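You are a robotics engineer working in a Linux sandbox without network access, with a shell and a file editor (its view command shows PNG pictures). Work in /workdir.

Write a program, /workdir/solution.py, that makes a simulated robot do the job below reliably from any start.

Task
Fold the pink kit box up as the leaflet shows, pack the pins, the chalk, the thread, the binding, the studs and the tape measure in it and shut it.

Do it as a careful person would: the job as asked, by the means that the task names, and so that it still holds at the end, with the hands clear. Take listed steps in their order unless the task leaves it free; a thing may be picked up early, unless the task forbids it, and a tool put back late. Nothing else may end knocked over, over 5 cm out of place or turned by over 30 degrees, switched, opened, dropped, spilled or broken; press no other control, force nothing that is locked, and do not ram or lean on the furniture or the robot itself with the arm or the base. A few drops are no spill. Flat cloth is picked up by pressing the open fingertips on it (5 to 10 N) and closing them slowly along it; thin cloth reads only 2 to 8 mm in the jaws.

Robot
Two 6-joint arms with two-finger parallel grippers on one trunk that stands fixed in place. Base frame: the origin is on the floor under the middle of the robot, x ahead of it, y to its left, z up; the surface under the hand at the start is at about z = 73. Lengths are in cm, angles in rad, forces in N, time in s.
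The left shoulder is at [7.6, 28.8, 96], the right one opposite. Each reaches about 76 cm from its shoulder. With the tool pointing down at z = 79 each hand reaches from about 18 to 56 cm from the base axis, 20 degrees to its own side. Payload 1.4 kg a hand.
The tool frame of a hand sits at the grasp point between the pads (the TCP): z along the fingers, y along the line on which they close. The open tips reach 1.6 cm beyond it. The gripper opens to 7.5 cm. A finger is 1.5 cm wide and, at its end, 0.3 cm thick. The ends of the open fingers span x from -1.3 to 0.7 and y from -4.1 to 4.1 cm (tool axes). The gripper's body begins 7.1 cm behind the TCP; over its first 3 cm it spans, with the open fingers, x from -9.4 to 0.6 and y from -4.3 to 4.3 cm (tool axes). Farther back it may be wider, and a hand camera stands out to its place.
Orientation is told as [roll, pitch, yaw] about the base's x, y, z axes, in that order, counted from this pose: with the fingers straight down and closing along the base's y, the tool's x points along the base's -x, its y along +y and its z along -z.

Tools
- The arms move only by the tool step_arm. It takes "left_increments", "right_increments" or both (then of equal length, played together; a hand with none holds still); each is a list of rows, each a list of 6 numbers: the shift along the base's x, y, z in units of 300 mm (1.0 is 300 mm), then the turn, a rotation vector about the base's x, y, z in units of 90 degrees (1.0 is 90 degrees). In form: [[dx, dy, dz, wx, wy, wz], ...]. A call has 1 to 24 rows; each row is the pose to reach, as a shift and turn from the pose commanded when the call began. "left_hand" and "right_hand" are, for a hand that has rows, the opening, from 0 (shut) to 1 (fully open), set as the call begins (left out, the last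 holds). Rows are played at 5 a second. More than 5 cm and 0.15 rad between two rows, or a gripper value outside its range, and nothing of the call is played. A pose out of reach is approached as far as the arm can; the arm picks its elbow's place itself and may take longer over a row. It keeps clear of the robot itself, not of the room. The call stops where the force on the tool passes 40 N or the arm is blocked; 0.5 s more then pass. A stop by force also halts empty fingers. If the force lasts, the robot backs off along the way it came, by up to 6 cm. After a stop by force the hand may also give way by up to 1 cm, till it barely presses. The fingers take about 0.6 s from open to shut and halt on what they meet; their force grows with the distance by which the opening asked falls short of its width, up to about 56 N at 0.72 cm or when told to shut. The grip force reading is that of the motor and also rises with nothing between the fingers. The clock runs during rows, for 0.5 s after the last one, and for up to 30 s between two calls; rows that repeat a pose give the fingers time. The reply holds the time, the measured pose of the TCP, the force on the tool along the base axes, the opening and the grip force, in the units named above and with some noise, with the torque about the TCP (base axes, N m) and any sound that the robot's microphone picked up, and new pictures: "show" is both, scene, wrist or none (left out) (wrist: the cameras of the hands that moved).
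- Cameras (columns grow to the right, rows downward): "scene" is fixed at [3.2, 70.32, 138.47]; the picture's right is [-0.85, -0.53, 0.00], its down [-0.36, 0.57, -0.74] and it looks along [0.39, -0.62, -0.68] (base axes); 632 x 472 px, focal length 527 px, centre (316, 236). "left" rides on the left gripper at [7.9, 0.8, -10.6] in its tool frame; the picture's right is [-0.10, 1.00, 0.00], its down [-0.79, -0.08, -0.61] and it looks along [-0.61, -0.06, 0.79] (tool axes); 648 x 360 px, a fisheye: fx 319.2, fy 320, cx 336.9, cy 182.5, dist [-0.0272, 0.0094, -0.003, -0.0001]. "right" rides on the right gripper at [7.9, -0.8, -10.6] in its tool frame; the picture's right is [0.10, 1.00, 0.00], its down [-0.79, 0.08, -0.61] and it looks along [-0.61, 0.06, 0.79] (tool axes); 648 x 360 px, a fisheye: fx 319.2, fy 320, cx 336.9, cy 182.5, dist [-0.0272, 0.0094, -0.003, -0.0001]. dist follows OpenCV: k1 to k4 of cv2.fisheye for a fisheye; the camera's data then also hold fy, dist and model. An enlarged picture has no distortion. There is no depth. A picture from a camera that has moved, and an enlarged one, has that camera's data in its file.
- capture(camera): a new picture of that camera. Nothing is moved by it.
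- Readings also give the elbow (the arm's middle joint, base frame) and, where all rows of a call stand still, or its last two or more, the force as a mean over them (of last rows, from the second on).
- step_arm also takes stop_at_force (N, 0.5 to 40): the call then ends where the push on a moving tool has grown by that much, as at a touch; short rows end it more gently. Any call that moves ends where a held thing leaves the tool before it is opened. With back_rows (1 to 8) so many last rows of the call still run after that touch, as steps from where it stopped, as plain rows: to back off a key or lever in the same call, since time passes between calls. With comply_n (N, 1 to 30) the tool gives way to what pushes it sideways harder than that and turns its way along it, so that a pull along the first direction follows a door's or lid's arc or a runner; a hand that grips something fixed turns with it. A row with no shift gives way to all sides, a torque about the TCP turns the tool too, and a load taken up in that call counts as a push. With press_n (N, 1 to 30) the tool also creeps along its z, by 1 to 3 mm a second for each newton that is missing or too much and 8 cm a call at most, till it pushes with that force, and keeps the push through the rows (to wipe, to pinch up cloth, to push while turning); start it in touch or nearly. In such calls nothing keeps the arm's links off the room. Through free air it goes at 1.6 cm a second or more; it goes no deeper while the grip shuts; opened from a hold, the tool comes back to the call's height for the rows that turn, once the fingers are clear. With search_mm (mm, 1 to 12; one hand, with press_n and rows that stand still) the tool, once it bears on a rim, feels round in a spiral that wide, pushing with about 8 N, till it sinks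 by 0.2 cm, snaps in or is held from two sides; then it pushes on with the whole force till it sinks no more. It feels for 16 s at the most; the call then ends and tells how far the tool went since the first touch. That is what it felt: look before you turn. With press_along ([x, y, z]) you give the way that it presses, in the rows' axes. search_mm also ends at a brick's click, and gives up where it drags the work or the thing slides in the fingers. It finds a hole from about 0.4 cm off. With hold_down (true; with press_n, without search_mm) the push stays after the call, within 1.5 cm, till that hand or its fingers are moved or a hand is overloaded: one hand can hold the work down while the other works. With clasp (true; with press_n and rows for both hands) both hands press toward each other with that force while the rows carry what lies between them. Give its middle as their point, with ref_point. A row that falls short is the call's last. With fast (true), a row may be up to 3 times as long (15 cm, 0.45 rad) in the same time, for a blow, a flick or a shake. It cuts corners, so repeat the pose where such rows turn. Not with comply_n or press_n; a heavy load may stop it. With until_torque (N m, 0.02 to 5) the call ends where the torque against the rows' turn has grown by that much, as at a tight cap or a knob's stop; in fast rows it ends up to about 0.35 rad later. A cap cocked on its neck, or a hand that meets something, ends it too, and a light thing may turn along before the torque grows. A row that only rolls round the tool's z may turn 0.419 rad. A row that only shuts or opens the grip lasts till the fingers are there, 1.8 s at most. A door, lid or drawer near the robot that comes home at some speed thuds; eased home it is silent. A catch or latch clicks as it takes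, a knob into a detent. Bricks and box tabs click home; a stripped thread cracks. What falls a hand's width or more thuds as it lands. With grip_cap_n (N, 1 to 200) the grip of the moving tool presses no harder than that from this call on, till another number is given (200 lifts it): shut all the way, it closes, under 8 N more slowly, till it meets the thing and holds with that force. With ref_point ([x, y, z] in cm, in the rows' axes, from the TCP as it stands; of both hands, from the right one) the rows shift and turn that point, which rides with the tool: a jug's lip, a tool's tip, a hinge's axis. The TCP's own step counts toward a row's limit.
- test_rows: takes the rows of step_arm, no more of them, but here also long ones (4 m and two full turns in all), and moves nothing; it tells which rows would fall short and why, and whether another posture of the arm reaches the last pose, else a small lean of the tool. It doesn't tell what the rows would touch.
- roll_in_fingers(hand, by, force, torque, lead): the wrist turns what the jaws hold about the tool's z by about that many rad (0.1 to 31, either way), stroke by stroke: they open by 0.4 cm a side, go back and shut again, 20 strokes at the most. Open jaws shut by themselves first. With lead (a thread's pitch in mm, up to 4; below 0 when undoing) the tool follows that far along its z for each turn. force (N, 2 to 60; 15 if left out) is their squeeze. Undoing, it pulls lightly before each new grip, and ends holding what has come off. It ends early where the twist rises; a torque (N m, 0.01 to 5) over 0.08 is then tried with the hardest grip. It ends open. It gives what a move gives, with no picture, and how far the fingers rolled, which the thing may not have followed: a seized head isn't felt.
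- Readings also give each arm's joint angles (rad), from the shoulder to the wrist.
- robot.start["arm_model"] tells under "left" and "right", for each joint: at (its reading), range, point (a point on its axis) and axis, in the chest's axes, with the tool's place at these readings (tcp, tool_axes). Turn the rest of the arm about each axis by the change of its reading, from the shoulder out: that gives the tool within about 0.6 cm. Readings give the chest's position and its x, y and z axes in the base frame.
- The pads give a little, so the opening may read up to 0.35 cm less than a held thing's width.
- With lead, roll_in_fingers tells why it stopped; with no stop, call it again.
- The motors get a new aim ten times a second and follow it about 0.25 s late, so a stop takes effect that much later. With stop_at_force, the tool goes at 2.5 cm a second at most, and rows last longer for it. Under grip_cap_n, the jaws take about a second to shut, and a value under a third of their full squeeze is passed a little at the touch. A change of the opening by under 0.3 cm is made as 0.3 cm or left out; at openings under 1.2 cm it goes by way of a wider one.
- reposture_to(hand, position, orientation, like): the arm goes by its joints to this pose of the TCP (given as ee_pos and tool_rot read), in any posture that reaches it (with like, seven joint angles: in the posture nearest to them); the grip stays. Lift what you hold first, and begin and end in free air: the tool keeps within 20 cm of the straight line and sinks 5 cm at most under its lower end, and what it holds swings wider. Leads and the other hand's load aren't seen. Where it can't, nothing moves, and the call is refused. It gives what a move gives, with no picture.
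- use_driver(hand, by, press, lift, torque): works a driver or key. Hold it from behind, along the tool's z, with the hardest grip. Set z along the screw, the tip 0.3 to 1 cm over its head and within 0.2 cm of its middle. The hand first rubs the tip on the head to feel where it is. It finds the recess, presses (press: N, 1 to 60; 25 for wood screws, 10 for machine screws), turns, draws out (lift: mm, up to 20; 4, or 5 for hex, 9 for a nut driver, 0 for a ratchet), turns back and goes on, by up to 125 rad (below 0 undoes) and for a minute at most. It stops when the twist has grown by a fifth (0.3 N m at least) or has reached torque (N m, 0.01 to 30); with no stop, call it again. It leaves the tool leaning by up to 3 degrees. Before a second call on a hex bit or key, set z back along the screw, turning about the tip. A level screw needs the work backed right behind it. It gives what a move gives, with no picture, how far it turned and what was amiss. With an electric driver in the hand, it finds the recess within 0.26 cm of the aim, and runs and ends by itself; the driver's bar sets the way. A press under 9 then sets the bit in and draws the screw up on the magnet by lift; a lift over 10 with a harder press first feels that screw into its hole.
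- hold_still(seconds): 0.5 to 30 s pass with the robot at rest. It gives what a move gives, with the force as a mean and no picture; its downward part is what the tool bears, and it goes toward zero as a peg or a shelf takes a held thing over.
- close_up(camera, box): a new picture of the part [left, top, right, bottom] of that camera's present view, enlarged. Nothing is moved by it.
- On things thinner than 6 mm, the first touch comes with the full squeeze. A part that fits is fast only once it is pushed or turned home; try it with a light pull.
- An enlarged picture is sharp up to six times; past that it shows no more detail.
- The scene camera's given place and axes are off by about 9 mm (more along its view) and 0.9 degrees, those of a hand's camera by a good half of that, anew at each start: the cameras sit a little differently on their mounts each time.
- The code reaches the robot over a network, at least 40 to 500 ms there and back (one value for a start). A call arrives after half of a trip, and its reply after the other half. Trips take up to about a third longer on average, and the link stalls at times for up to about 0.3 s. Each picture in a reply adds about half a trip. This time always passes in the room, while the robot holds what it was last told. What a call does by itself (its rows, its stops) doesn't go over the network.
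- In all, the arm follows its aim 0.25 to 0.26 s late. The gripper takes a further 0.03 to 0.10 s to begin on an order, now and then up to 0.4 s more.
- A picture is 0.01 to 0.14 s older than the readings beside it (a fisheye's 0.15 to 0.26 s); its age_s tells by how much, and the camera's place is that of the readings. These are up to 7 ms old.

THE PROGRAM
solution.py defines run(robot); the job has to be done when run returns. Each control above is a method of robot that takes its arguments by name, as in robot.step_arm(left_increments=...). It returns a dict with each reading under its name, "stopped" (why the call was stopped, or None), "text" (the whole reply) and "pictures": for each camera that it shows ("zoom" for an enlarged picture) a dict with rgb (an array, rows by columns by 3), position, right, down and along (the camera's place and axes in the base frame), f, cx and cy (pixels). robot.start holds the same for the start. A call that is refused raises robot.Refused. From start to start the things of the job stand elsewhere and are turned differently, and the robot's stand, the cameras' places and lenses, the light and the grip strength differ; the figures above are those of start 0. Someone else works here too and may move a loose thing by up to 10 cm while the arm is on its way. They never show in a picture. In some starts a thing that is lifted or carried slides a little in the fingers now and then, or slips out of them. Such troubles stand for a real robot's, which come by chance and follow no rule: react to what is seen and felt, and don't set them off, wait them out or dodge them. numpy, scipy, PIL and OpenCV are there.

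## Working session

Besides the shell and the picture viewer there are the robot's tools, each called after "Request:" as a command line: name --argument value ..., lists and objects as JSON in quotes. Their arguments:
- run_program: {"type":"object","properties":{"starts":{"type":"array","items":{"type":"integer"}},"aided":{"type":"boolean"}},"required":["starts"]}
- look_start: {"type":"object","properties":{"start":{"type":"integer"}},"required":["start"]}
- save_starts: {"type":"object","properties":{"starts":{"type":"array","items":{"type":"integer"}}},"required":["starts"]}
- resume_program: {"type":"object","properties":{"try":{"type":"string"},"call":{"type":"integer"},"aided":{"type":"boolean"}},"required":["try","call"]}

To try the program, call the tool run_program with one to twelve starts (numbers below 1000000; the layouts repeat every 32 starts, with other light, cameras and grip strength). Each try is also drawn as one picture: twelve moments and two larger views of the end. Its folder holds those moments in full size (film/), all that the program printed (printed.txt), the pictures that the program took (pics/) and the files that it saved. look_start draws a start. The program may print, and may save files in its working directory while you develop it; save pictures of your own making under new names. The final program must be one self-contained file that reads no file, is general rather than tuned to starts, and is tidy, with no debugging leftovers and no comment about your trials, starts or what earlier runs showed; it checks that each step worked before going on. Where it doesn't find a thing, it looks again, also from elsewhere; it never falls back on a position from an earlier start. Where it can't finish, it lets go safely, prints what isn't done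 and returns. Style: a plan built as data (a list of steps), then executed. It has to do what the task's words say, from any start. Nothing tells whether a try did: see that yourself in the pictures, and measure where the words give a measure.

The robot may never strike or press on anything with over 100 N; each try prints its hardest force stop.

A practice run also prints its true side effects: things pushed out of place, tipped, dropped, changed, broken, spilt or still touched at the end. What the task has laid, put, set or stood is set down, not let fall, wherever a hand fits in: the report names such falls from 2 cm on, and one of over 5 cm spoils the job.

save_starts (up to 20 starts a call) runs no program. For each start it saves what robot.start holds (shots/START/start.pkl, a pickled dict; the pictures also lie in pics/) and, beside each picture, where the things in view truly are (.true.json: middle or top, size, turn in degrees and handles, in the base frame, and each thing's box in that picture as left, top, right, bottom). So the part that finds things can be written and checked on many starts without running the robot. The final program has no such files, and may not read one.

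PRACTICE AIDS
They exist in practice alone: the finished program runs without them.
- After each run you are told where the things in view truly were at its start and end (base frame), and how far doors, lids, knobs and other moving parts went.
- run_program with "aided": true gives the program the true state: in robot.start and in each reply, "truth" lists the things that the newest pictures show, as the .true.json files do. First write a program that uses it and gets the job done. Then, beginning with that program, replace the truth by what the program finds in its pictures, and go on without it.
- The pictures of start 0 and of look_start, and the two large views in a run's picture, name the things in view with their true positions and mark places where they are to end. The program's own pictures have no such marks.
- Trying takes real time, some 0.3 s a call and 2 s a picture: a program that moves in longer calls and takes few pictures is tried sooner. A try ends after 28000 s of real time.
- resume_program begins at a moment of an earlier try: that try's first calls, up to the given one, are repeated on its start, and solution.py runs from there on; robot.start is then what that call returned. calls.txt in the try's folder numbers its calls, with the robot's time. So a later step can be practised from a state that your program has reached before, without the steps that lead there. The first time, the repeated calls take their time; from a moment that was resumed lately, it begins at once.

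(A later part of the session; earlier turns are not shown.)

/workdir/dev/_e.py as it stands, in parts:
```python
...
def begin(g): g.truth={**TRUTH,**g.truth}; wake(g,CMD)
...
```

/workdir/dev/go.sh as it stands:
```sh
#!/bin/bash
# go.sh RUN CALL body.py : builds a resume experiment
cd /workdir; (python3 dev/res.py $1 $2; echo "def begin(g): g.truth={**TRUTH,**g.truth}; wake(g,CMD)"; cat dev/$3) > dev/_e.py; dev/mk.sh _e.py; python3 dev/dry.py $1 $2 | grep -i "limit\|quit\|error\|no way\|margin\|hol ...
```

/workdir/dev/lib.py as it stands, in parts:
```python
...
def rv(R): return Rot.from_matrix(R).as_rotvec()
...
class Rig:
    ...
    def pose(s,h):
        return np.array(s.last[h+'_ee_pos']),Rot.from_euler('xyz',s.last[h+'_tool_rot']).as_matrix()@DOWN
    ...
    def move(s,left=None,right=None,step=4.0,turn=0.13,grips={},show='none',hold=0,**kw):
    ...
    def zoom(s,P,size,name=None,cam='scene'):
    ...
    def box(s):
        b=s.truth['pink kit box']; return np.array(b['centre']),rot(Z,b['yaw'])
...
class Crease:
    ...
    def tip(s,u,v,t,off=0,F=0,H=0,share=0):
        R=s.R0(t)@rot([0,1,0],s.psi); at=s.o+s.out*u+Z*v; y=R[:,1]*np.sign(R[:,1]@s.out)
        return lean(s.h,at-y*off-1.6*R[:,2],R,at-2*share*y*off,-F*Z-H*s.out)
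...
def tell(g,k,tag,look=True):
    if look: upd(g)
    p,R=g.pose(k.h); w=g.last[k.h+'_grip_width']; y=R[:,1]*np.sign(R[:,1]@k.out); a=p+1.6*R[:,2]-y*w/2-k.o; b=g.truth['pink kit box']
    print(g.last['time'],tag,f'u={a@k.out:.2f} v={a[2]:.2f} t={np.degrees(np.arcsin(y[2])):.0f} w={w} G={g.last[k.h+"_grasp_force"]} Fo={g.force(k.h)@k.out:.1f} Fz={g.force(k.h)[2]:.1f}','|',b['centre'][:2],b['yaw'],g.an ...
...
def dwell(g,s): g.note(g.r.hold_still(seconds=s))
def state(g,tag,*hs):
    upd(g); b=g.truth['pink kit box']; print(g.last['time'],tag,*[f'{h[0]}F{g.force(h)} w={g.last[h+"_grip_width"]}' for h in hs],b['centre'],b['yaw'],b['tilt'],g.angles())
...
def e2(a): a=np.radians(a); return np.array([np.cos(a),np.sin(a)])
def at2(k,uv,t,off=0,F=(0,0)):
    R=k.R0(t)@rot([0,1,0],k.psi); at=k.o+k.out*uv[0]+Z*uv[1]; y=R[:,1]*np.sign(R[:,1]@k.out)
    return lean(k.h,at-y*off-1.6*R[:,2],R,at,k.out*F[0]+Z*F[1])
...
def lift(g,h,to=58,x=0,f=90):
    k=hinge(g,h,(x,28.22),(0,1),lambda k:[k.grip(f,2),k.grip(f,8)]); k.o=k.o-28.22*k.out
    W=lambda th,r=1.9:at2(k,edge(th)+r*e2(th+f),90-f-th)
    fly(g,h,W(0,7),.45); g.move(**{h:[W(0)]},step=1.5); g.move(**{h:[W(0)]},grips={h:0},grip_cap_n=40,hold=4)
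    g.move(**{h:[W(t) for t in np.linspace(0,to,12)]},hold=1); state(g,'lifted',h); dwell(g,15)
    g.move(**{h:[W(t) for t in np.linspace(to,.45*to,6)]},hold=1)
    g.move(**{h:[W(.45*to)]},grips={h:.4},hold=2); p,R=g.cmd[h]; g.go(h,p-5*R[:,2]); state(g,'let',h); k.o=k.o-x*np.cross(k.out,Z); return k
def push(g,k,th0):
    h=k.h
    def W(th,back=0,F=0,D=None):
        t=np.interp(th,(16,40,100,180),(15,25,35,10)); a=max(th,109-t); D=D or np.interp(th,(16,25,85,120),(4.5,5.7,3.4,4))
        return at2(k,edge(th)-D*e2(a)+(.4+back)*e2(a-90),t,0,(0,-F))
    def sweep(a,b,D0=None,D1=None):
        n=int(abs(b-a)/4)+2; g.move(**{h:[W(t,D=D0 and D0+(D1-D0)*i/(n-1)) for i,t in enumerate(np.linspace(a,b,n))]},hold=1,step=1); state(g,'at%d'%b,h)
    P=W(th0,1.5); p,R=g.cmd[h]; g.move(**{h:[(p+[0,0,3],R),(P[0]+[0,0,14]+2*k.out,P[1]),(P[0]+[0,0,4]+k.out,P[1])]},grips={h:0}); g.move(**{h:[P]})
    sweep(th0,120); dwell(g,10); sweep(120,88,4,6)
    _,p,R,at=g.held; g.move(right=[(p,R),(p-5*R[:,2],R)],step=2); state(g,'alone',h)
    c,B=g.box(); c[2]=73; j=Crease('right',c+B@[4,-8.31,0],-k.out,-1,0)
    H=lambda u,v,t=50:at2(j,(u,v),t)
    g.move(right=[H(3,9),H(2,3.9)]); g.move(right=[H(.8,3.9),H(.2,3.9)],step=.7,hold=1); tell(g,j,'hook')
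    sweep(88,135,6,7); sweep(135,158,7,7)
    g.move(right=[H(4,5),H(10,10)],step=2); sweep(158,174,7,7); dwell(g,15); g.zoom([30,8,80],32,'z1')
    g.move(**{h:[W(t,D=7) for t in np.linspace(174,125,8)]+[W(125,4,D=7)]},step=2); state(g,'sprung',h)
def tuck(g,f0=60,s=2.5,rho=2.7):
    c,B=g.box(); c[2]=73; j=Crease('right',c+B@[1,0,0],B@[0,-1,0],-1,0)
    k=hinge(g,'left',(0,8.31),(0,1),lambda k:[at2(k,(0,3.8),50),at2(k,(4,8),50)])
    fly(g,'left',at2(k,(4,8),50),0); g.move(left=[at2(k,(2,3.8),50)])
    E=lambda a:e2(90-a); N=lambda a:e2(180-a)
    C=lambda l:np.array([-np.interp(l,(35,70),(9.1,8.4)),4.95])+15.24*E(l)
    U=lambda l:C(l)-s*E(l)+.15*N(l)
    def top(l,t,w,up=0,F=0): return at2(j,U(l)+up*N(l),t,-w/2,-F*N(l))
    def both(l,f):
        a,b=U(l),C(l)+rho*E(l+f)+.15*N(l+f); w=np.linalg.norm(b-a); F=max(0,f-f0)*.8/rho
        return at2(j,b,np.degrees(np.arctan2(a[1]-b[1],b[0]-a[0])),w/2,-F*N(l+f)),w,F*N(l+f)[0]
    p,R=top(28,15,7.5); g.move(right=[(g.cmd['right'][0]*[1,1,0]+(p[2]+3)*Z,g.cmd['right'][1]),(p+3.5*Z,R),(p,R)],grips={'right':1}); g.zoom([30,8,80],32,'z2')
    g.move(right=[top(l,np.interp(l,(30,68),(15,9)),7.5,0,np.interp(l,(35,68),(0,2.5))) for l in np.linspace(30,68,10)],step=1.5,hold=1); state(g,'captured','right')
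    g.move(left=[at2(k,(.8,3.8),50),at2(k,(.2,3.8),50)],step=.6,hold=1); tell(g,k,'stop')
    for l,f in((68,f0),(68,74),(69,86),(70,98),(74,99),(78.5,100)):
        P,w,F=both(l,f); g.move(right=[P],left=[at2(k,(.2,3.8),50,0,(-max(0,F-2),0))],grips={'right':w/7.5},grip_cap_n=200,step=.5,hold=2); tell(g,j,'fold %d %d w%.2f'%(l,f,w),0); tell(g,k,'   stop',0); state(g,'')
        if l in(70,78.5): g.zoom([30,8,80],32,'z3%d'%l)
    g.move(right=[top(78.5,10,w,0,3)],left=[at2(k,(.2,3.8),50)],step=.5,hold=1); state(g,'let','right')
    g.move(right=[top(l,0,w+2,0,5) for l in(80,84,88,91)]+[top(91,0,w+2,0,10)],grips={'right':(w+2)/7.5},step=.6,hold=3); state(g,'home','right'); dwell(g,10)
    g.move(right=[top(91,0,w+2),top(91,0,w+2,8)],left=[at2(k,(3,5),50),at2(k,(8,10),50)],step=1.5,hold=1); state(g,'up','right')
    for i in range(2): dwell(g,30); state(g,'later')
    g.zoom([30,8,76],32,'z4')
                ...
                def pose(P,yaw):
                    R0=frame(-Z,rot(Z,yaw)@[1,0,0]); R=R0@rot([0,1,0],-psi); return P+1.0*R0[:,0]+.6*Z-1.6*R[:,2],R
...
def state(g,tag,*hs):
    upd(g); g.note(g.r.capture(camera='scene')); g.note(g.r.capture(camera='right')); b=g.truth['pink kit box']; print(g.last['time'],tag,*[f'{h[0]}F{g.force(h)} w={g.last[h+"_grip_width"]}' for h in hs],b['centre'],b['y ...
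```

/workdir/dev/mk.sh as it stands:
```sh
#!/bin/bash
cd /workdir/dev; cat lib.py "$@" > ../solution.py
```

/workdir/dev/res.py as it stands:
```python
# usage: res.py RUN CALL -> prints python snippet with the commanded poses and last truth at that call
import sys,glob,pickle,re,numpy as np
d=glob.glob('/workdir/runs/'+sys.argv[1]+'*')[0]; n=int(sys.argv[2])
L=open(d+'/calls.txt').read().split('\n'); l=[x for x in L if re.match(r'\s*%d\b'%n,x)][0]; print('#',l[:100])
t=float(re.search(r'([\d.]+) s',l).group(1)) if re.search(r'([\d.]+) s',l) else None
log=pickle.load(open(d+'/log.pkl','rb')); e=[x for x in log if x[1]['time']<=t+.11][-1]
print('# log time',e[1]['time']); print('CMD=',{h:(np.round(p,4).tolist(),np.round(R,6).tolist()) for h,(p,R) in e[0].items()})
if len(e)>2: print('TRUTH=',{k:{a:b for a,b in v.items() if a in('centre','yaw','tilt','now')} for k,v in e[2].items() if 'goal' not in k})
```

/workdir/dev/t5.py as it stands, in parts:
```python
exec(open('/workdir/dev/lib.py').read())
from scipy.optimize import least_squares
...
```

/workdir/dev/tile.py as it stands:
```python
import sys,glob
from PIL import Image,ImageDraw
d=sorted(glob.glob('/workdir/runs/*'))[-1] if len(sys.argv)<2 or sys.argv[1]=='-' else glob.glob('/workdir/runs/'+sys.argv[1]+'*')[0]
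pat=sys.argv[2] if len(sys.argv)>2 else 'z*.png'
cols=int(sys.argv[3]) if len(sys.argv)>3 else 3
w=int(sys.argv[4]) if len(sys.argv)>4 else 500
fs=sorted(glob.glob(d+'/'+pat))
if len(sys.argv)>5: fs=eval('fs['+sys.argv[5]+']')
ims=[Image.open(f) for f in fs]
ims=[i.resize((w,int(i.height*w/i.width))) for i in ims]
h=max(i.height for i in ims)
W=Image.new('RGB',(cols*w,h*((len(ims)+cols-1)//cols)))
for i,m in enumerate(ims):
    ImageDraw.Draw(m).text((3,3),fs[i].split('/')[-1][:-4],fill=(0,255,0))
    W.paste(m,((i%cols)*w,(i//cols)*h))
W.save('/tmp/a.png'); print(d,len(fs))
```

Request:
resume_program --try "046_start28" --call 371 --aided true

```text
start 28: the program ran to its end; ended at 1189 s after 244 calls; force stops 0; side effects: none; picture: runs/060_start28/film.png
truly, at the start (base frame, cm): pink kit box middle [32.7, 8.0, 73.1], turned -87.0 degrees; pins middle [40.3, -15.1, 74.8], turned -32.0 degrees; pink kit box inside top [32.9, 8.1, 73.3], turned -87.0 degrees; chalk middle [42.8, -28.0, 74.7], turned -42.0 degrees; thread middle [29.7, -29.7, 74.8], turned -28.0 degrees; binding middle [37.5, -35.3, 74.8], turned -39.0 degrees; studs middle [48.1, -20.7, 74.8], turned -36.0 degrees; tape measure middle [35.2, -22.5, 74.8], turned -36.0 degrees; pink kit box front wall middle [22.2, 7.4, 73.1], turned to -0.0 degrees (shut 90.0, open 0.0); pink kit box right front ear middle [22.8, -5.6, 73.1], turned to -0.0 degrees (shut 90.0, open 0.0); small work board middle [38.9, -25.2, 73.4], turned -36.0 degrees; pink kit box right side middle [33.5, -5.0, 73.1], turned to 0.0 degrees (shut 90.0, open 0.0); pink kit box wall top middle [19.4, 7.3, 73.1], turned to -0.0 degrees (shut 90.0, open 0.0); pink kit box inner wall middle [16.7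, 7.1, 73.1], turned to -0.0 degrees (shut 90.0, open 0.0); pink kit box back wall middle [43.3, 8.7, 73.1], turned to -0.0 degrees (shut 90.0, open 0.0); pink kit box right back ear middle [44.0, -4.4, 73.1], turned to 0.0 degrees (shut 90.0, open 0.0)
truly, at the end (base frame, cm): pink kit box middle [30.2, 4.9, 73.1], turned -10.0 degrees; pins middle [24.9, 9.2, 74.2], turned 80.0 degrees; pink kit box inside top [30.2, 5.1, 73.3], turned -10.0 degrees; chalk middle [30.8, 8.1, 74.1], turned 80.0 degrees; thread middle [36.8, 7.2, 74.2], turned 80.0 degrees; binding middle [23.8, 3.0, 74.2], turned 80.0 degrees; studs middle [29.6, 2.3, 74.2], turned 79.0 degrees; tape measure middle [35.8, 1.0, 74.2], turned 80.0 degrees; pink kit box lid middle [32.1, 15.4, 84.5], turned to 44.2 degrees (shut 90.0, open 0.0); pink kit box wall top middle [28.8, -2.8, 78.0], turned to 78.2 degrees (shut 90.0, open 0.0); pink kit box inner wall middle [28.8, -2.4, 75.7], turned to 100.8 degrees (shut 90.0, open 0.0); pink kit box front wall middle [28.7, -3.1, 75.6], turned to 89.5 degrees (shut 90.0, open 0.0); pink kit box lid flap middle [31.7, 13.1, 93.0], turned to 57.0 degrees (shut 90.0, open 0.0); pink kit box back wall middle [31.9, 14.5, 75.0], turned to 50.3 degrees (shut 90.0, open 0.0); pink kit box right lid wing middle [41.7, 11.7, 84.6], turned to 92.9 degrees (shut 90.0, open 0.0); pink kit box right side middle [40.7, 3.0, 75.6], turned to 88.6 degrees (shut 90.0, open 0.0)
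truly, parts that move: pink kit box front wall turns from 90 (shut) to 0 (open) degrees: -0 at the start, -0 to 89.5 on the way, 89.5 at the end; pink kit box right front ear turns from 90 (shut) to 0 (open) degrees: -0 at the start, -0 to 89.8 on the way, 89.7 at the end; pink kit box right side turns from 90 (shut) to 0 (open) degrees: 0 at the start, 0 to 89.9 on the way, 88.6 at the end; pink kit box wall top turns from 90 (shut) to 0 (open) degrees: -0 at the start, -0 to 78.6 on the way, 78.2 at the end; pink kit box inner wall turns from 90 (shut) to 0 (open) degrees: -0 at the start, -0 to 100.8 on the way, 100.8 at the end; pink kit box back wall turns from 90 (shut) to 0 (open) degrees: -0 at the start, -0.3 to 90.6 on the way, 50.3 at the end; pink kit box right back ear turns from 90 (shut) to 0 (open) degrees: 0 at the start, 0 to 91.6 on the way, 90.2 at the end; pink kit box right lid wing turns from 90 (shut) to 0 (open) degrees: 93.1 at the start, 92.9 to 93.1 on the way, 92.9 at the end
9 t=-50 w=0.0 G=0.0 Fo=1.9 Fz=-0.3 | [30.5, 6.1] -11.0 bw=58 wt=78 rlw=93? l=44 llw=93? lf=57?
1092.6 fold 68 60 w4.65 u=3.61 v=9.85 t=-9 w=4.69 G=0.1 Fo=2.8 Fz=-0.2 | [30.5, 6.0] -11.0 bw=58 wt=78 rlw=93 l=44 llw=93? lf=57?
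1092.6    stop u=0.44 v=3.49 t=-50 w=0.0 G=0.0 Fo=1.8 Fz=-0.2 | [30.5, 6.0] -11.0 bw=58 wt=78 rlw=93 l=44 llw=93? lf=57?
1092.6  [30.5, 6.0, 73.1] -11.0 0 bw=58 wt=78 rlw=93 l=44 llw=93? lf=57?
1094.8 fold 68 74 w4.34 u=1.78 v=10.04 t=-19 w=4.29 G=0.1 Fo=-2.6 Fz=-0.1 | [30.5, 5.9] -11.0 bw=58 wt=78 rlw=93? l=44 llw=93? lf=57
1094.8    stop u=0.22 v=3.59 t=-50 w=0.0 G=0.0 Fo=0.2 Fz=-0.6 | [30.5, 5.9] -11.0 bw=58 wt=78 rlw=93? l=44 llw=93? lf=57
1094.8  [30.5, 5.9, 73.2] -11.0 0 bw=58 wt=78 rlw=93? l=44 llw=93? lf=57
1097.1 fold 69 86 w4.01 u=0.25 v=11.22 t=-31 w=3.99 G=0.1 Fo=-3.8 Fz=-1.2 | [30.2, 5.1] -10.0 bw=59 wt=78 rlw=93 l=44 llw=93? lf=57
1097.1    stop u=-0.83 v=4.44 t=-53 w=0.0 G=0.0 Fo=0.6 Fz=0.3 | [30.2, 5.1] -10.0 bw=59 wt=78 rlw=93 l=44 llw=93? lf=57
1097.1  [30.2, 5.1, 73.1] -10.0 0 bw=59 wt=78 rlw=93 l=44 llw=93? lf=57
1099.5 fold 70 98 w3.64 u=-1.07 v=13.22 t=-43 w=3.59 G=0.1 Fo=-3.1 Fz=-0.9 | [30.2, 4.9] -10.0 bw=64 wt=78 rlw=93 l=44 llw=93 lf=57
1099.5    stop u=-1.76 v=5.32 t=-56 w=0.0 G=0.1 Fo=0.8 Fz=0.8 | [30.2, 4.9] -10.0 bw=64 wt=78 rlw=93 l=44 llw=93 lf=57
1099.5  [30.2, 4.9, 73.1] -10.0 0 bw=64 wt=78 rlw=93 l=44 llw=93 lf=57
1101.8 fold 74 99 w3.61 u=-0.88 v=13.20 t=-48 w=3.59 G=0.2 Fo=-1.0 Fz=0.6 | [30.2, 4.8] -10.0 bw=66 wt=78 rlw=93 l=44 llw=93 lf=57
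1101.8    stop u=-2.09 v=5.45 t=-56 w=0.0 G=0.0 Fo=0.9 Fz=0.3 | [30.2, 4.8] -10.0 bw=66 wt=78 rlw=93 l=44 llw=93 lf=57
1101.8  [30.2, 4.8, 73.1] -10.0 0 bw=66 wt=78 rlw=93 l=44 llw=93 lf=57
1103.7 fold 78 100 w3.58 u=-0.60 v=12.96 t=-53 w=3.59 G=0.0 Fo=-0.2 Fz=1.9 | [30.2, 4.8] -10.0 bw=66 wt=78 rlw=93 l=44 llw=93 lf=57
1103.7    stop u=-2.10 v=5.44 t=-56 w=0.0 G=0.0 Fo=1.3 Fz=-0.1 | [30.2, 4.8] -10.0 bw=66 wt=78 rlw=93 l=44 llw=93 lf=57
1103.7  [30.2, 4.8, 73.1] -10.0 0 bw=66 wt=78 rlw=93 l=44 llw=93 lf=57
1108.3 let rF[-1.6 -1.8  0.2] w=3.59 [30.2, 4.8, 73.1] -10.0 0 bw=51 wt=78 rlw=93? l=44 llw=93? lf=57?
1112.4 home rF[ 1.65  1.72 10.45] w=5.59 [30.2, 4.8, 73.1] -10.0 0 bw=51 wt=78 rlw=93? l=44 llw=93? lf=57?
1126.1 up rF[-4.2 -4.8 -1. ] w=5.59 [30.2, 4.9, 73.1] -10.0 0 bw=50 wt=78 rlw=93 l=44 llw=93? lf=57
1157.1 later [30.2, 4.9, 73.1] -10.0 0 bw=50 wt=78 rlw=93 l=44 llw=93? lf=57
1188.1 later [30.2, 4.9, 73.1] -10.0 0 bw=50 wt=78 rlw=93 l=44 llw=93? lf=57
```

```bash
cd /workdir; grep -n "" runs/060*/printed.txt | sed -n 1,50p | grep -v " w [0-9]\|margin" | cut -c1-190; python3 dev/tile.py - 'z*.png' 3 500 0:3
```

```text
1:wake [array([0.18, 0.14, 0.13]), array([0.02, 0.14, 0.18])]
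3:751.1 slid lF[-0.2 -0.6 -2.1] w=3.01 [38.2, 13.5, 73.2] -3.0 0 wt=79 rlw=93? llw=94 lf=1?
5:768.0 squeeze u=0.06 v=-0.02 t=-1 w=4.0 G=7.0 Fo=3.5 Fz=17.5 | [38.2, 13.4] -3.0 wt=79? rlw=93 llw=94 lf=1
6:770.5 rolled u=-0.43 v=0.54 t=41 w=3.68 G=6.8 Fo=7.8 Fz=19.4 | [38.2, 13.3] -3.0 wt=79? rlw=93 llw=94 lf=44
7:774.6 let u=-3.45 v=8.10 t=0 w=6.78 G=0.0 Fo=-2.1 Fz=0.0 | [38.2, 13.2] -3.0 wt=79? rlw=93 llw=94 lf=17
9:787.5 squeeze u=0.06 v=-0.03 t=-1 w=4.1 G=6.9 Fo=3.9 Fz=18.2 | [38.2, 13.4] -3.0 wt=79? rlw=93 llw=94 lf=17
10:790.6 rolled u=-0.41 v=0.56 t=41 w=3.44 G=7.3 Fo=5.8 Fz=19.0 | [38.2, 13.1] -3.0 wt=79? rlw=93 llw=94 lf=61
11:794.5 let u=-3.41 v=8.04 t=0 w=6.84 G=0.1 Fo=-1.1 Fz=-0.8 | [38.1, 12.9] -2.0 wt=79? rlw=93 llw=94 lf=29
13:800.6 under u=0.34 v=1.96 t=-40 w=2.69 G=0.0 Fo=2.5 Fz=-2.3 | [38.2, 12.8] -2.0 wt=79? rlw=93 llw=94 lf=29
14:801.8 near u=1.30 v=1.51 t=-40 w=1.39 G=0.0 Fo=-1.8 Fz=-0.3 | [38.2, 12.4] -3.0 wt=79? rlw=93 l=1 llw=94 lf=29
15:803.5 grip u=1.69 v=1.53 t=-41 w=0.2 G=50.1 Fo=0.3 Fz=0.7 | [38.3, 12.6] -2.0 wt=79? rlw=93 llw=93 lf=46
16:804.9 align u=1.31 v=1.47 t=-40 w=0.2 G=49.5 Fo=3.7 Fz=4.0 | [38.5, 12.4] -1.0 wt=79? rlw=93 llw=93 lf=46
17:808.6 over u=-0.66 v=2.67 t=11 w=0.2 G=50.6 Fo=-0.3 Fz=11.4 | [38.5, 12.4] -1.0 wt=79? rlw=93 llw=93 lf=98
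18:829.4 dwelt [38.5, 12.4, 73.2] -1.0 0 wt=79? rlw=93 llw=93 lf=98
19:834.2 clear u=1.49 v=6.61 t=-28 w=3.0 G=0.1 Fo=3.0 Fz=-2.2 | [38.5, 12.4] -1.0 wt=79? rlw=93 llw=93 lf=57
21:849.8 slid lF[ 3.2 -2.3 -1.9] w=3.01 [31.0, 8.0, 73.2] -11.0 0 wt=78 rlw=93? llw=93? lf=57?
34:977.1 PACKED [31.0, 8.0, 73.1] -11.0 0 wt=78 rlw=93? llw=93 lf=57
36:994.2 lifted lF[-1.6  2.6 -0.4] w=0.21 [31.1, 8.0, 73.1] -12.0 0 wt=78 rlw=93 l=14 llw=93? lf=65
37:1014.9 let lF[-1.1  0.7 -1.2] w=3.01 [31.0, 8.0, 73.1] -11.0 0 wt=78 rlw=93? llw=93? lf=57
38:1030.2 at120 lF[1.6 1.8 1. ] w=0.0 [31.0, 8.0, 73.1] -11.0 0 wt=78 rlw=93 l=24 llw=93 lf=57
39:1044.0 at88 lF[-2.3  1.2 -1.2] w=0.0 [31.0, 8.0, 73.1] -11.0 0 wt=78 rlw=93 l=15 llw=93 lf=57
40:1046.3 alone lF[-0.6  0.2  1.2] w=0.0 [31.0, 8.0, 73.1] -11.0 0 wt=78 rlw=93 l=15 llw=93 lf=57
41:1049.8 hook u=0.31 v=4.01 t=-50 w=0.0 G=3.6 Fo=-0.4 Fz=0.3 | [31.0, 8.0] -11.0 bw=73 wt=78 rlw=93 l=15 llw=93 lf=57
42:1053.3 at135 lF[-0.3  1.2  1.9] w=0.0 [30.9, 7.7, 73.1] -11.0 0 bw=91 wt=78 rlw=93 l=35 llw=93 lf=57
43:1056.0 at158 lF[0.1 2.  2.2] w=0.0 [30.9, 7.7, 73.1] -11.0 0 bw=90 wt=78 rlw=93 l=60 llw=93 lf=57
44:1060.4 at174 lF[-2.4  1.5  1.8] w=0.0 [30.9, 7.8, 73.1] -11.0 0 bw=90 wt=78 rlw=93 l=77 llw=93 lf=57
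45:1079.5 sprung lF[ 2.4 -0.8 -0.9] w=0.0 [30.9, 7.8, 73.1] -11.0 0 bw=60 wt=78 rlw=93 l=51 llw=93 lf=57
47:1088.2 captured rF[ 0.1  0.4 -0.8] w=7.49 [30.9, 7.6, 73.1] -11.0 0 bw=58 wt=78 rlw=93 l=45 llw=93 lf=57?
48:1090.2 stop u=0.45 v=3.49 t=-50 w=0.0 G=0.0 Fo=1.9 Fz=-0.3 | [30.5, 6.1] -11.0 bw=58 wt=78 rlw=93? l=44 llw=93? lf=57?
49:1092.6 fold 68 60 w4.65 u=3.61 v=9.85 t=-9 w=4.69 G=0.1 Fo=2.8 Fz=-0.2 | [30.5, 6.0] -11.0 bw=58 wt=78 rlw=93 l=44 llw=93? lf=57?
50:1092.6    stop u=0.44 v=3.49 t=-50 w=0.0 G=0.0 Fo=1.8 Fz=-0.2 | [30.5, 6.0] -11.0 bw=58 wt=78 rlw=93 l=44 llw=93? lf=57?
/workdir/runs/060_start28 3
```

View /tmp/a.png

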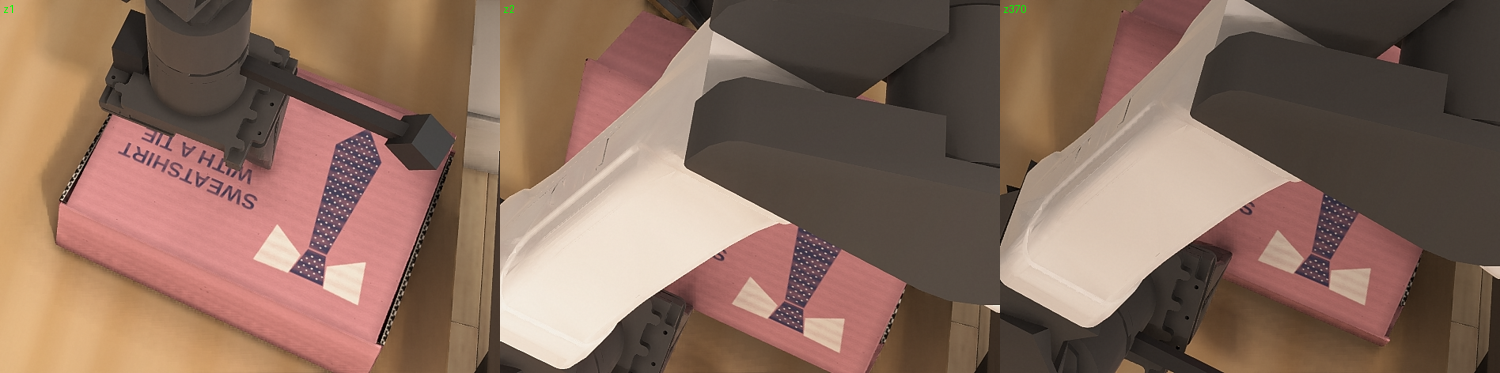

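```bash
cd /workdir
grep -n " 1049\.\| 977\.\| 849\." runs/060*/calls.txt
python3 - <<'E'
s=open('dev/lib.py').read()
a=s.index("    sweep(88,135,6,7); sweep(135,158,7,7)"); b=s.index("    E=lambda a:e2(90-a)")
s=s[:a]+"""    tuck(g,k,j)
def tuck(g,k,jb,f0=57,s=2.5,rho=2.7):
    c,B=g.box(); c[2]=73; j=Crease('right',c+B@[1,0,0],B@[0,-1,0],-1,0); h='left'
    def Wl(th,F=0,Fb=0):
        b=np.interp(th,(0,60,105,180),(0,48,90,90)); tip=np.array([8.16,.15])+4.82*e2(b)+6.3*e2(th)+.4*e2(th-90)
        t=min(52,np.degrees(np.arccos((8.55-tip[0])/7.5))) if th>120 else 52
        return at2(k,tip,t,-3.75,F*e2(th+90)+[-Fb,0])
    p,R=g.cmd[h]; g.move(left=[(p+5*k.out-Z,R),Wl(58)],step=2); g.move(left=[Wl(58)],grips={h:1},hold=2)
    g.move(left=[Wl(t,np.interp(t,(65,100),(0,4))) for t in np.linspace(58,135,20)],hold=1); state(g,'135',h)
    g.move(left=[Wl(t,4) for t in np.linspace(135,153,5)],hold=1); state(g,'153',h); tell(g,k,'L',0); g.zoom([30,8,80],32,'z1')
    g.move(right=[at2(jb,(4,5),50),at2(jb,(8,14),30)],step=2); state(g,'free',h)
"""+s[b:]
s=s.replace("C=lambda l:np.array([-np.interp(l,(35,70),(9.1,8.4)),4.95])+15.24*E(l)","C=lambda l:np.array([-8.3,4.95])+15.24*E(l)")
a=s.index("    p,R=top(28,15,7.5)"); b=s.index("    for i in range(2): dwell(g,30)")
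s=s[:a]+"""    p,R=top(54,15,7.5); g.move(right=[(p+3*Z+6*j.out,R),(p+3*Z,R),(p,R)],grips={'right':1})
    g.move(right=[top(l,np.interp(l,(54,68),(15,9)),7.5,0,np.interp(l,(58,68),(0,2.5))) for l in np.linspace(54,68,4)],step=1.5,hold=1); state(g,'captured','right'); g.zoom([30,8,80],32,'z2')
    for l,f in((68,f0),(68,74),(69,86),(70,98),(74,99),(78.5,100)):
        P,w,F=both(l,f); g.move(right=[P],left=[Wl(153,0,max(0,F-2))],grips={'right':w/7.5},grip_cap_n=200,step=.5,hold=2); tell(g,j,'fold %d %d w%.2f'%(l,f,w),0); state(g,'','left')
        if l in(70,78.5): g.zoom([30,8,80],32,'z3%d'%l)
    g.move(right=[top(78.5,10,w,0,3)],left=[Wl(153)],step=.5,hold=1); state(g,'let','right')
    g.move(right=[top(l,0,w+2,0,5) for l in(80,84,88,91)]+[top(91,0,w+2,0,10)],grips={'right':(w+2)/7.5},step=.6,hold=3); state(g,'home','right'); dwell(g,10)
    p,R=g.cmd[h]; g.move(right=[top(91,0,w+2),top(91,0,w+2,8)],left=[(p+k.out+2*Z,R),(p+4*k.out+8*Z,R)],step=1.5,hold=1); state(g,'up','right')
"""+s[b:]
open('dev/lib.py','w').write(s)
E
cat > dev/e28.py <<'E'
def main(g):
    begin(g); g.only=('lid','back wall')
    c,B=g.box(); c[2]=73
    tuck(g,Crease('left',c,B@[0,1,0],1,0),Crease('right',c+B@[4,-8.31,0],B@[0,-1,0],-1,0))
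E
```

```text
438:438 849.8 s step_arm
439:439 849.9 s capture
493:493 977.1 s step_arm
494:494 977.2 s capture
495:495 977.4 s capture
496:496 977.5 s capture
532:532 1049.8 s step_arm
533:533 1049.9 s capture
```

```bash
cd /workdir; dev/go.sh 060 533 e28.py
```

```text
cpu 0.1
```

Request:
resume_program --try "060_start28" --call 533 --aided true

```text
start 28: the program ran to its end; ended at 1170 s after 78 calls; force stops 0; side effects: kit box lid is still touched; kit box flap is still touched; picture: runs/061_start28/film.png
truly, at the start (base frame, cm): pink kit box middle [32.7, 8.0, 73.1], turned -87.0 degrees; pins middle [40.3, -15.1, 74.8], turned -32.0 degrees; pink kit box inside top [32.9, 8.1, 73.3], turned -87.0 degrees; chalk middle [42.8, -28.0, 74.7], turned -42.0 degrees; thread middle [29.7, -29.7, 74.8], turned -28.0 degrees; binding middle [37.5, -35.3, 74.8], turned -39.0 degrees; studs middle [48.1, -20.7, 74.8], turned -36.0 degrees; tape measure middle [35.2, -22.5, 74.8], turned -36.0 degrees; pink kit box front wall middle [22.2, 7.4, 73.1], turned to -0.0 degrees (shut 90.0, open 0.0); pink kit box right front ear middle [22.8, -5.6, 73.1], turned to -0.0 degrees (shut 90.0, open 0.0); small work board middle [38.9, -25.2, 73.4], turned -36.0 degrees; pink kit box right side middle [33.5, -5.0, 73.1], turned to 0.0 degrees (shut 90.0, open 0.0); pink kit box wall top middle [19.4, 7.3, 73.1], turned to -0.0 degrees (shut 90.0, open 0.0); pink kit box inner wall middle [16.7, 7.1, 73.1], turned to -0.0 degrees (shut 90.0, open 0.0); pink kit box back wall middle [43.3, 8.7, 73.1], turned to -0.0 degrees (shut 90.0, open 0.0); pink kit box right back ear middle [44.0, -4.4, 73.1], turned to 0.0 degrees (shut 90.0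, open 0.0)
truly, at the end (base frame, cm): pink kit box middle [29.1, -2.2, 73.5], turned 2.0 degrees; pink kit box lid middle [28.9, 4.6, 86.0], turned to 24.7 degrees (shut 90.0, open 0.0); pink kit box lid flap middle [29.0, 0.9, 92.2], turned to 110.0 degrees (shut 90.0, open 0.0); pink kit box back wall middle [28.8, 6.3, 76.3], turned to 78.8 degrees (shut 90.0, open 0.0); pink kit box left lid wing middle [18.8, 2.4, 85.8], turned to 93.0 degrees (shut 90.0, open 0.0); pink kit box right side middle [39.8, -2.0, 75.9], turned to 89.0 degrees (shut 90.0, open 0.0); pink kit box wall top middle [29.3, -10.2, 78.0], turned to 78.0 degrees (shut 90.0, open 0.0); pink kit box inner wall middle [29.3, -9.7, 75.8], turned to 100.9 degrees (shut 90.0, open 0.0); pink kit box front wall middle [29.3, -10.4, 75.6], turned to 89.5 degrees (shut 90.0, open 0.0); pink kit box left side middle [18.4, -2.6, 75.9], turned to 89.8 degrees (shut 90.0, open 0.0); pink kit box left front ear middle [21.6, -10.3, 75.6], turned to 89.6 degrees (shut 90.0, open 0.0); small work board middle [38.7, -27.4, 73.4], turned -35.0 degrees
truly, parts that move: pink kit box front wall turns from 90 (shut) to 0 (open) degrees: -0 at the start, -0 to 89.5 on the way, 89.5 at the end; pink kit box right front ear turns from 90 (shut) to 0 (open) degrees: -0 at the start, -0 to -0 on the way, -0 at the end; pink kit box right side turns from 90 (shut) to 0 (open) degrees: 0 at the start, 0 to 89.9 on the way, 89 at the end; pink kit box wall top turns from 90 (shut) to 0 (open) degrees: -0 at the start, -0 to 78.6 on the way, 78 at the end; pink kit box inner wall turns from 90 (shut) to 0 (open) degrees: -0 at the start, -0 to 100.9 on the way, 100.9 at the end; pink kit box back wall turns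 from 90 (shut) to 0 (open) degrees: -0 at the start, -0.3 to 90.6 on the way, 78.8 at the end; pink kit box right back ear turns from 90 (shut) to 0 (open) degrees: 0 at the start, 0 to 91.6 on the way, 88.9 at the end; pink kit box right lid wing turns from 90 (shut) to 0 (open) degrees: 93.1 at the start, 92.9 to 93.1 on the way, 92.9 at the end
wake [array([ 0.07,  0.09, -0.07]), array([ 0.06,  0.09, -0.1 ])]
1060.3 135 lF[0.5 2.  0.9] w=7.5 [30.9, 7.7, 73.1] -11.0 0 bw=91 rlw=93 l=32 llw=93? lf=57?
1062.5 153 lF[1.9 0.2 2.1] w=7.5 [30.9, 7.7, 73.1] -11.0 0 bw=90 rlw=93 l=52 llw=93? lf=57
1062.5 L u=2.53 v=8.23 t=-40 w=7.5 G=0.0 Fo=0.6 Fz=2.1 | [30.9, 7.7] -11.0 bw=90 rlw=93 l=52 llw=93? lf=57
1065.6 free lF[2.5 1.  2. ] w=7.5 [30.9, 7.7, 73.1] -11.0 0 bw=90 rlw=93 l=52 llw=93 lf=57
1069.6 captured rF[-0.7 -0.3  0.8] w=7.5 [30.9, 7.7, 73.1] -11.0 0 bw=90 rlw=93? l=69 llw=93 lf=57
1072.7 fold 68 57 w4.71 u=4.03 v=9.97 t=-7 w=4.71 G=0.0 Fo=4.3 Fz=0.8 | [30.9, 7.7] -11.0 bw=88 rlw=93? l=70 llw=93 lf=60
1072.7  lF[-0.03 -0.36 -1.22] w=7.5 [30.9, 7.7, 73.1] -11.0 0 bw=88 rlw=93? l=70 llw=93 lf=60
1075.1 fold 68 74 w4.34 u=2.90 v=9.57 t=-17 w=4.33 G=0.8 Fo=-0.4 Fz=0.6 | [30.9, 7.7] -11.0 bw=85 rlw=93? l=76 llw=93 lf=76
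1075.1  lF[ 2.08  1.09 -1.29] w=7.5 [30.9, 7.7, 73.1] -11.0 0 bw=85 rlw=93? l=76 llw=93 lf=76
1077.3 fold 69 86 w4.01 u=2.30 v=9.81 t=-26 w=4.06 G=1.3 Fo=1.8 Fz=1.5 | [30.9, 7.7] -11.0 bw=85 rlw=93? l=75 llw=93 lf=102
1077.3  lF[ 3.28  4.18 -1.53] w=7.5 [30.8, 8.0, 73.1] -11.0 0 bw=85 rlw=93? l=75 llw=93 lf=102
1079.8 fold 70 98 w3.64 u=-0.20 v=12.35 t=-40 w=3.67 G=1.0 Fo=-0.1 Fz=-0.3 | [31.0, 6.2] -7.0 bw=81 rlw=93? l=58 llw=93 lf=141
1079.8  lF[ 0.1   4.2  -0.78] w=7.5 [31.0, 6.2, 73.1] -7.0 0 bw=81 rlw=93 l=58 llw=93 lf=141
1082.1 fold 74 99 w3.61 u=-0.50 v=12.77 t=-47 w=3.67 G=1.0 Fo=0.6 Fz=0.9 | [30.9, 4.9] -4.0 bw=78 rlw=93 l=54 llw=93 lf=127
1082.1  lF[1.07 3.43 0.64] w=7.49 [30.9, 4.9, 73.1] -4.0 0 bw=78 rlw=93 l=54 llw=93 lf=126
1084.4 fold 78 100 w3.58 u=-0.56 v=13.08 t=-53 w=3.64 G=8.0 Fo=0.3 Fz=1.7 | [30.9, 4.6] -2.0 bw=77 rlw=93 l=54 llw=93 lf=108
1084.4  lF[-0.49  1.76 -0.01] w=7.5 [30.9, 4.6, 73.1] -2.0 0 bw=77 rlw=93 l=54 llw=93 lf=108
1089.3 let rF[-2.2 -2.9  9.5] w=3.98 [31.0, 4.2, 73.1] -2.0 0 bw=70 rlw=93? l=48 llw=93 lf=95
1093.3 home rF[-0.62  1.78 19.16] w=5.44 [30.9, 3.3, 73.1] -3.0 0 bw=57 rlw=93? l=64 llw=93 lf=109
1107.0 up rF[-0.3  1.9 -2.4] w=5.4 [29.1, -2.0, 73.4] 1.0 2 bw=80 rlw=93? l=25 llw=93 lf=110
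1138.0 later [29.1, -2.1, 73.5] 2.0 2 bw=79 rlw=93? l=25 llw=93 lf=110
1169.0 later [29.1, -2.2, 73.5] 2.0 3 bw=79 rlw=93? l=25 llw=93 lf=110
```

```bash
cd /workdir
python3 - <<'E'
s=open('dev/lib.py').read()
s=s.replace("F=max(0,f-f0)*.8/rho","F=max(0,f-f0)*0/rho")
s=s.replace("P,w,F=both(l,f); g.move(right=[P],left=[Wl(153,0,max(0,F-2))],grips={'right':w/7.5},grip_cap_n=200,step=.5,hold=2); tell","P,w,F=both(l,f); servo(g,'right',P,grips={'right':w/7.5},grip_cap_n=200); tell")
s=s.replace("g.move(right=[top(78.5,10,w,0,3)],left=[Wl(153)],step=.5,hold=1)","g.move(right=[top(78.5,10,w,0,2)],step=.5,hold=1)")
s=s.replace("top(l,0,w+2,0,5)","top(l,0,w+2,0,3)").replace("top(91,0,w+2,0,10)","top(91,0,w+2,0,7)")
s+='''def servo(g,h,P,n=3,tol=.12,**kw):
    dp,dr=getattr(g,'trim',(np.zeros(3),np.zeros(3)))
    for i in range(n):
        g.move(**{h:[(P[0]+dp,Rot.from_rotvec(dr).as_matrix()@P[1])]},step=.5,hold=1,**kw); kw={}
        p,R=g.pose(h); e=P[0]-p; er=rv(P[1]@R.T); print('    e',e,np.degrees(er))
        if np.linalg.norm(e)<tol: break
        dp=dp+e; dr=dr+er
    g.trim=dp,dr
'''
open('dev/lib.py','w').write(s)
E
dev/go.sh 060 533 e28.py
```

```text
cpu 0.1
```

Request:
resume_program --try "060_start28" --call 533 --aided true

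```text
start 28: the program ran to its end; ended at 1176 s after 88 calls; force stops 0; side effects: kit box flap is still touched; picture: runs/062_start28/film.png
truly, at the start (base frame, cm): pink kit box middle [32.7, 8.0, 73.1], turned -87.0 degrees; pins middle [40.3, -15.1, 74.8], turned -32.0 degrees; pink kit box inside top [32.9, 8.1, 73.3], turned -87.0 degrees; chalk middle [42.8, -28.0, 74.7], turned -42.0 degrees; thread middle [29.7, -29.7, 74.8], turned -28.0 degrees; binding middle [37.5, -35.3, 74.8], turned -39.0 degrees; studs middle [48.1, -20.7, 74.8], turned -36.0 degrees; tape measure middle [35.2, -22.5, 74.8], turned -36.0 degrees; pink kit box front wall middle [22.2, 7.4, 73.1], turned to -0.0 degrees (shut 90.0, open 0.0); pink kit box right front ear middle [22.8, -5.6, 73.1], turned to -0.0 degrees (shut 90.0, open 0.0); small work board middle [38.9, -25.2, 73.4], turned -36.0 degrees; pink kit box right side middle [33.5, -5.0, 73.1], turned to 0.0 degrees (shut 90.0, open 0.0); pink kit box wall top middle [19.4, 7.3, 73.1], turned to -0.0 degrees (shut 90.0, open 0.0); pink kit box inner wall middle [16.7, 7.1, 73.1], turned to -0.0 degrees (shut 90.0, open 0.0); pink kit box back wall middle [43.3, 8.7, 73.1], turned to -0.0 degrees (shut 90.0, open 0.0); pink kit box right back ear middle [44.0, -4.4, 73.1], turned to 0.0 degrees (shut 90.0, open 0.0)
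truly, at the end (base frame, cm): pink kit box lid flap middle [30.0, 2.9, 85.4], turned to 32.1 degrees (shut 90.0, open 0.0); pink kit box wall top middle [29.8, 1.6, 78.0], turned to 77.3 degrees (shut 90.0, open 0.0); pink kit box lid middle [31.5, 11.4, 81.7], turned to 66.8 degrees (shut 90.0, open 0.0); pink kit box front wall middle [29.7, 1.3, 75.6], turned to 89.6 degrees (shut 90.0, open 0.0); pink kit box back wall middle [32.7, 17.7, 75.6], turned to 83.5 degrees (shut 90.0, open 0.0); pink kit box left back ear middle [24.7, 18.5, 75.6], turned to 89.2 degrees (shut 90.0, open 0.0); pink kit box left lid wing middle [21.4, 12.0, 80.3], turned to 93.0 degrees (shut 90.0, open 0.0); pink kit box left side middle [20.7, 11.2, 75.6], turned to 89.8 degrees (shut 90.0, open 0.0); small work board middle [38.9, -25.2, 73.4], turned -36.0 degrees
truly, parts that move: pink kit box front wall turns from 90 (shut) to 0 (open) degrees: -0 at the start, -0 to 90.5 on the way, 89.6 at the end; pink kit box right front ear turns from 90 (shut) to 0 (open) degrees: -0 at the start, -0 to -0 on the way, -0 at the end; pink kit box right side turns from 90 (shut) to 0 (open) degrees: 0 at the start, 0 to 89 on the way, 89 at the end; pink kit box wall top turns from 90 (shut) to 0 (open) degrees: -0 at the start, -0 to 78.3 on the way, 77.3 at the end; pink kit box inner wall turns from 90 (shut) to 0 (open) degrees: -0 at the start, -0 to 101.6 on the way, 101.6 at the end; pink kit box back wall turns from 90 (shut) to 0 (open) degrees: -0 at the start, -0 to 90.6 on the way, 83.5 at the end; pink kit box right back ear turns from 90 (shut) to 0 (open) degrees: 0 at the start, 0 to 91.4 on the way, 91.4 at the end; pink kit box lid turns from 90 (shut) to 0 (open) degrees: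 15.1 at the start, 10.4 to 87.6 on the way, 66.8 at the end
0.3 0.3 0.9] w=7.5 [30.9, 7.7, 73.1] -11.0 0 bw=90 rlw=93? l=68 llw=93 lf=57
    e [ 0.14  0.61 -0.28] [ 0.86 -0.58 -0.12]
    e [0.03 0.07 0.  ] [ 0.17  0.08 -0.17]
1073.7 fold 68 57 w4.71 u=3.54 v=9.85 t=-8 w=4.7 G=0.5 Fo=2.9 Fz=1.1 | [30.9, 7.7] -11.0 bw=85 rlw=93? l=73 llw=93 lf=62
1073.7  lF[ 2.3  0.1 -0.1] w=7.5 [30.9, 7.7, 73.1] -11.0 0 bw=85 rlw=93? l=73 llw=93 lf=62
    e [ 0.07 -0.06  0.53] [ 0.74 -0.26  0.11]
    e [ 0.02 -0.12  0.01] [-0.15  0.26 -0.11]
    e [-0.   -0.11 -0.07] [-0.45  0.2   0.  ]
1077.5 fold 68 74 w4.34 u=3.35 v=9.95 t=-17 w=4.31 G=0.2 Fo=-4.3 Fz=0.1 | [30.9, 7.7] -11.0 bw=85 rlw=93? l=76 llw=93 lf=64
1077.5  lF[1.6 1.1 0.9] w=7.5 [30.9, 7.7, 73.1] -11.0 0 bw=85 rlw=93? l=76 llw=93 lf=64
    e [0.06 0.12 0.19] [ 0.64 -0.59  0.17]
    e [ 0.01 -0.02  0.02] [-0.25 -0.07 -0.11]
1080.1 fold 69 86 w4.01 u=3.52 v=9.64 t=-24 w=4.01 G=0.0 Fo=-0.7 Fz=0.6 | [30.9, 7.7] -11.0 bw=86 rlw=93? l=78 llw=93 lf=64
1080.1  lF[1.1 0.4 1.1] w=7.5 [30.9, 7.7, 73.1] -11.0 0 bw=86 rlw=93? l=78 llw=93 lf=64
    e [0.12 0.12 0.22] [ 0.35 -0.19  0.12]
    e [0.08 0.14 0.18] [ 0.04 -0.3   0.  ]
    e [0.08 0.07 0.05] [-0.08 -0.28 -0.11]
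1083.5 fold 70 98 w3.64 u=3.71 v=9.40 t=-31 w=3.62 G=0.6 Fo=0.7 Fz=-0.2 | [30.9, 7.7] -11.0 bw=86 rlw=93? l=79 llw=93 lf=69
1083.5  lF[1.7 0.9 1. ] w=7.5 [30.9, 7.7, 73.1] -11.0 0 bw=86 rlw=93? l=79 llw=93 lf=69
    e [-0.01 -0.06 -0.45] [ 0.06 -0.25 -0.23]
    e [-0.05 -0.12 -0.35] [-0.83  0.28 -0.34]
    e [-0.02 -0.13 -0.32] [-0.99  0.07 -0.23]
1087.8 fold 74 99 w3.61 u=3.77 v=8.96 t=-37 w=3.61 G=0.1 Fo=4.4 Fz=5.4 | [30.9, 7.7] -11.0 bw=86 rlw=93? l=81 llw=93 lf=73
1087.8  lF[1.5 1.1 1.3] w=7.5 [30.9, 7.7, 73.1] -11.0 0 bw=86 rlw=93? l=81 llw=93 lf=73
    e [-0.23 -0.35 -1.42] [-2.47 -0.34 -0.27]
    e [-0.35 -0.56 -1.31] [-2.98  0.04 -0.5 ]
    e [-0.35 -0.77 -1.29] [-2.93  0.28  0.01]
1092.5 fold 78 100 w3.58 u=3.34 v=9.04 t=-44 w=3.56 G=0.1 Fo=13.6 Fz=21.2 | [30.9, 7.7] -11.0 bw=86 rlw=93? l=80 llw=93 lf=75
1092.5  lF[0.5 1.3 1.1] w=7.5 [30.9, 7.7, 73.1] -11.0 0 bw=86 rlw=93? l=80 llw=93 lf=75
1095.8 let rF[-0.4  0.6  1.5] w=3.61 [30.9, 7.7, 73.1] -11.0 0 bw=90 rlw=93? l=82 llw=93 lf=48
1099.6 home rF[-0.51 -0.97  9.69] w=5.6 [30.9, 7.7, 73.1] -11.0 0 bw=90 rlw=93? l=88 llw=93 lf=18
1113.0 up rF[-0.5 -1.5 -0.7] w=5.61 [30.9, 7.7, 73.1] -11.0 0 bw=84 rlw=93? l=68 llw=93 lf=32
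1144.0 later [30.9, 7.7, 73.1] -11.0 0 bw=84 rlw=93? l=67 llw=93 lf=32
1175.1 later [30.9, 7.7, 73.1] -11.0 0 bw=84 rlw=93? l=67 llw=93 lf=32
```

```bash
cd /workdir
python3 - <<'E'
s=open('dev/lib.py').read()
s=s.replace("def both(l,f):\n        a,b=U(l),C(l)+rho*E(l+f)+.15*N(l+f); w=np.linalg.norm(b-a); F=max(0,f-f0)*0/rho","def both(l,f,rho):\n        a,b=U(l),C(l)+rho*E(l+f)+.15*N(l+f); w=np.linalg.norm(b-a); F=max(0,f-f0)*.1/rho")
s=s.replace("np.linspace(54,68,4)","np.linspace(54,66,4)")
s=s.replace("for l,f in((68,f0),(68,74),(69,86),(70,98),(74,99),(78.5,100)):\n        P,w,F=both(l,f); servo(g,'right',P,","for l,f,rho in((66,50,3.5),(66,64,3.2),(66,78,2.7),(66,92,2.3),(67,105,2.1),(73,104,2.1),(79,103,2.1)):\n        P,w,F=both(l,f,rho); servo(g,'right',P,1,")
s=s.replace("if l in(70,78.5)","if l in(67,79)").replace("top(78.5,10,w,0,2)","top(79,5,w,0,1)").replace("dp=dp+e; dr=dr+er","dp=dp+.7*e; dr=dr+.7*er")
open('dev/lib.py','w').write(s)
E
dev/go.sh 060 533 e28.py
```

```text
cpu 0.1
```

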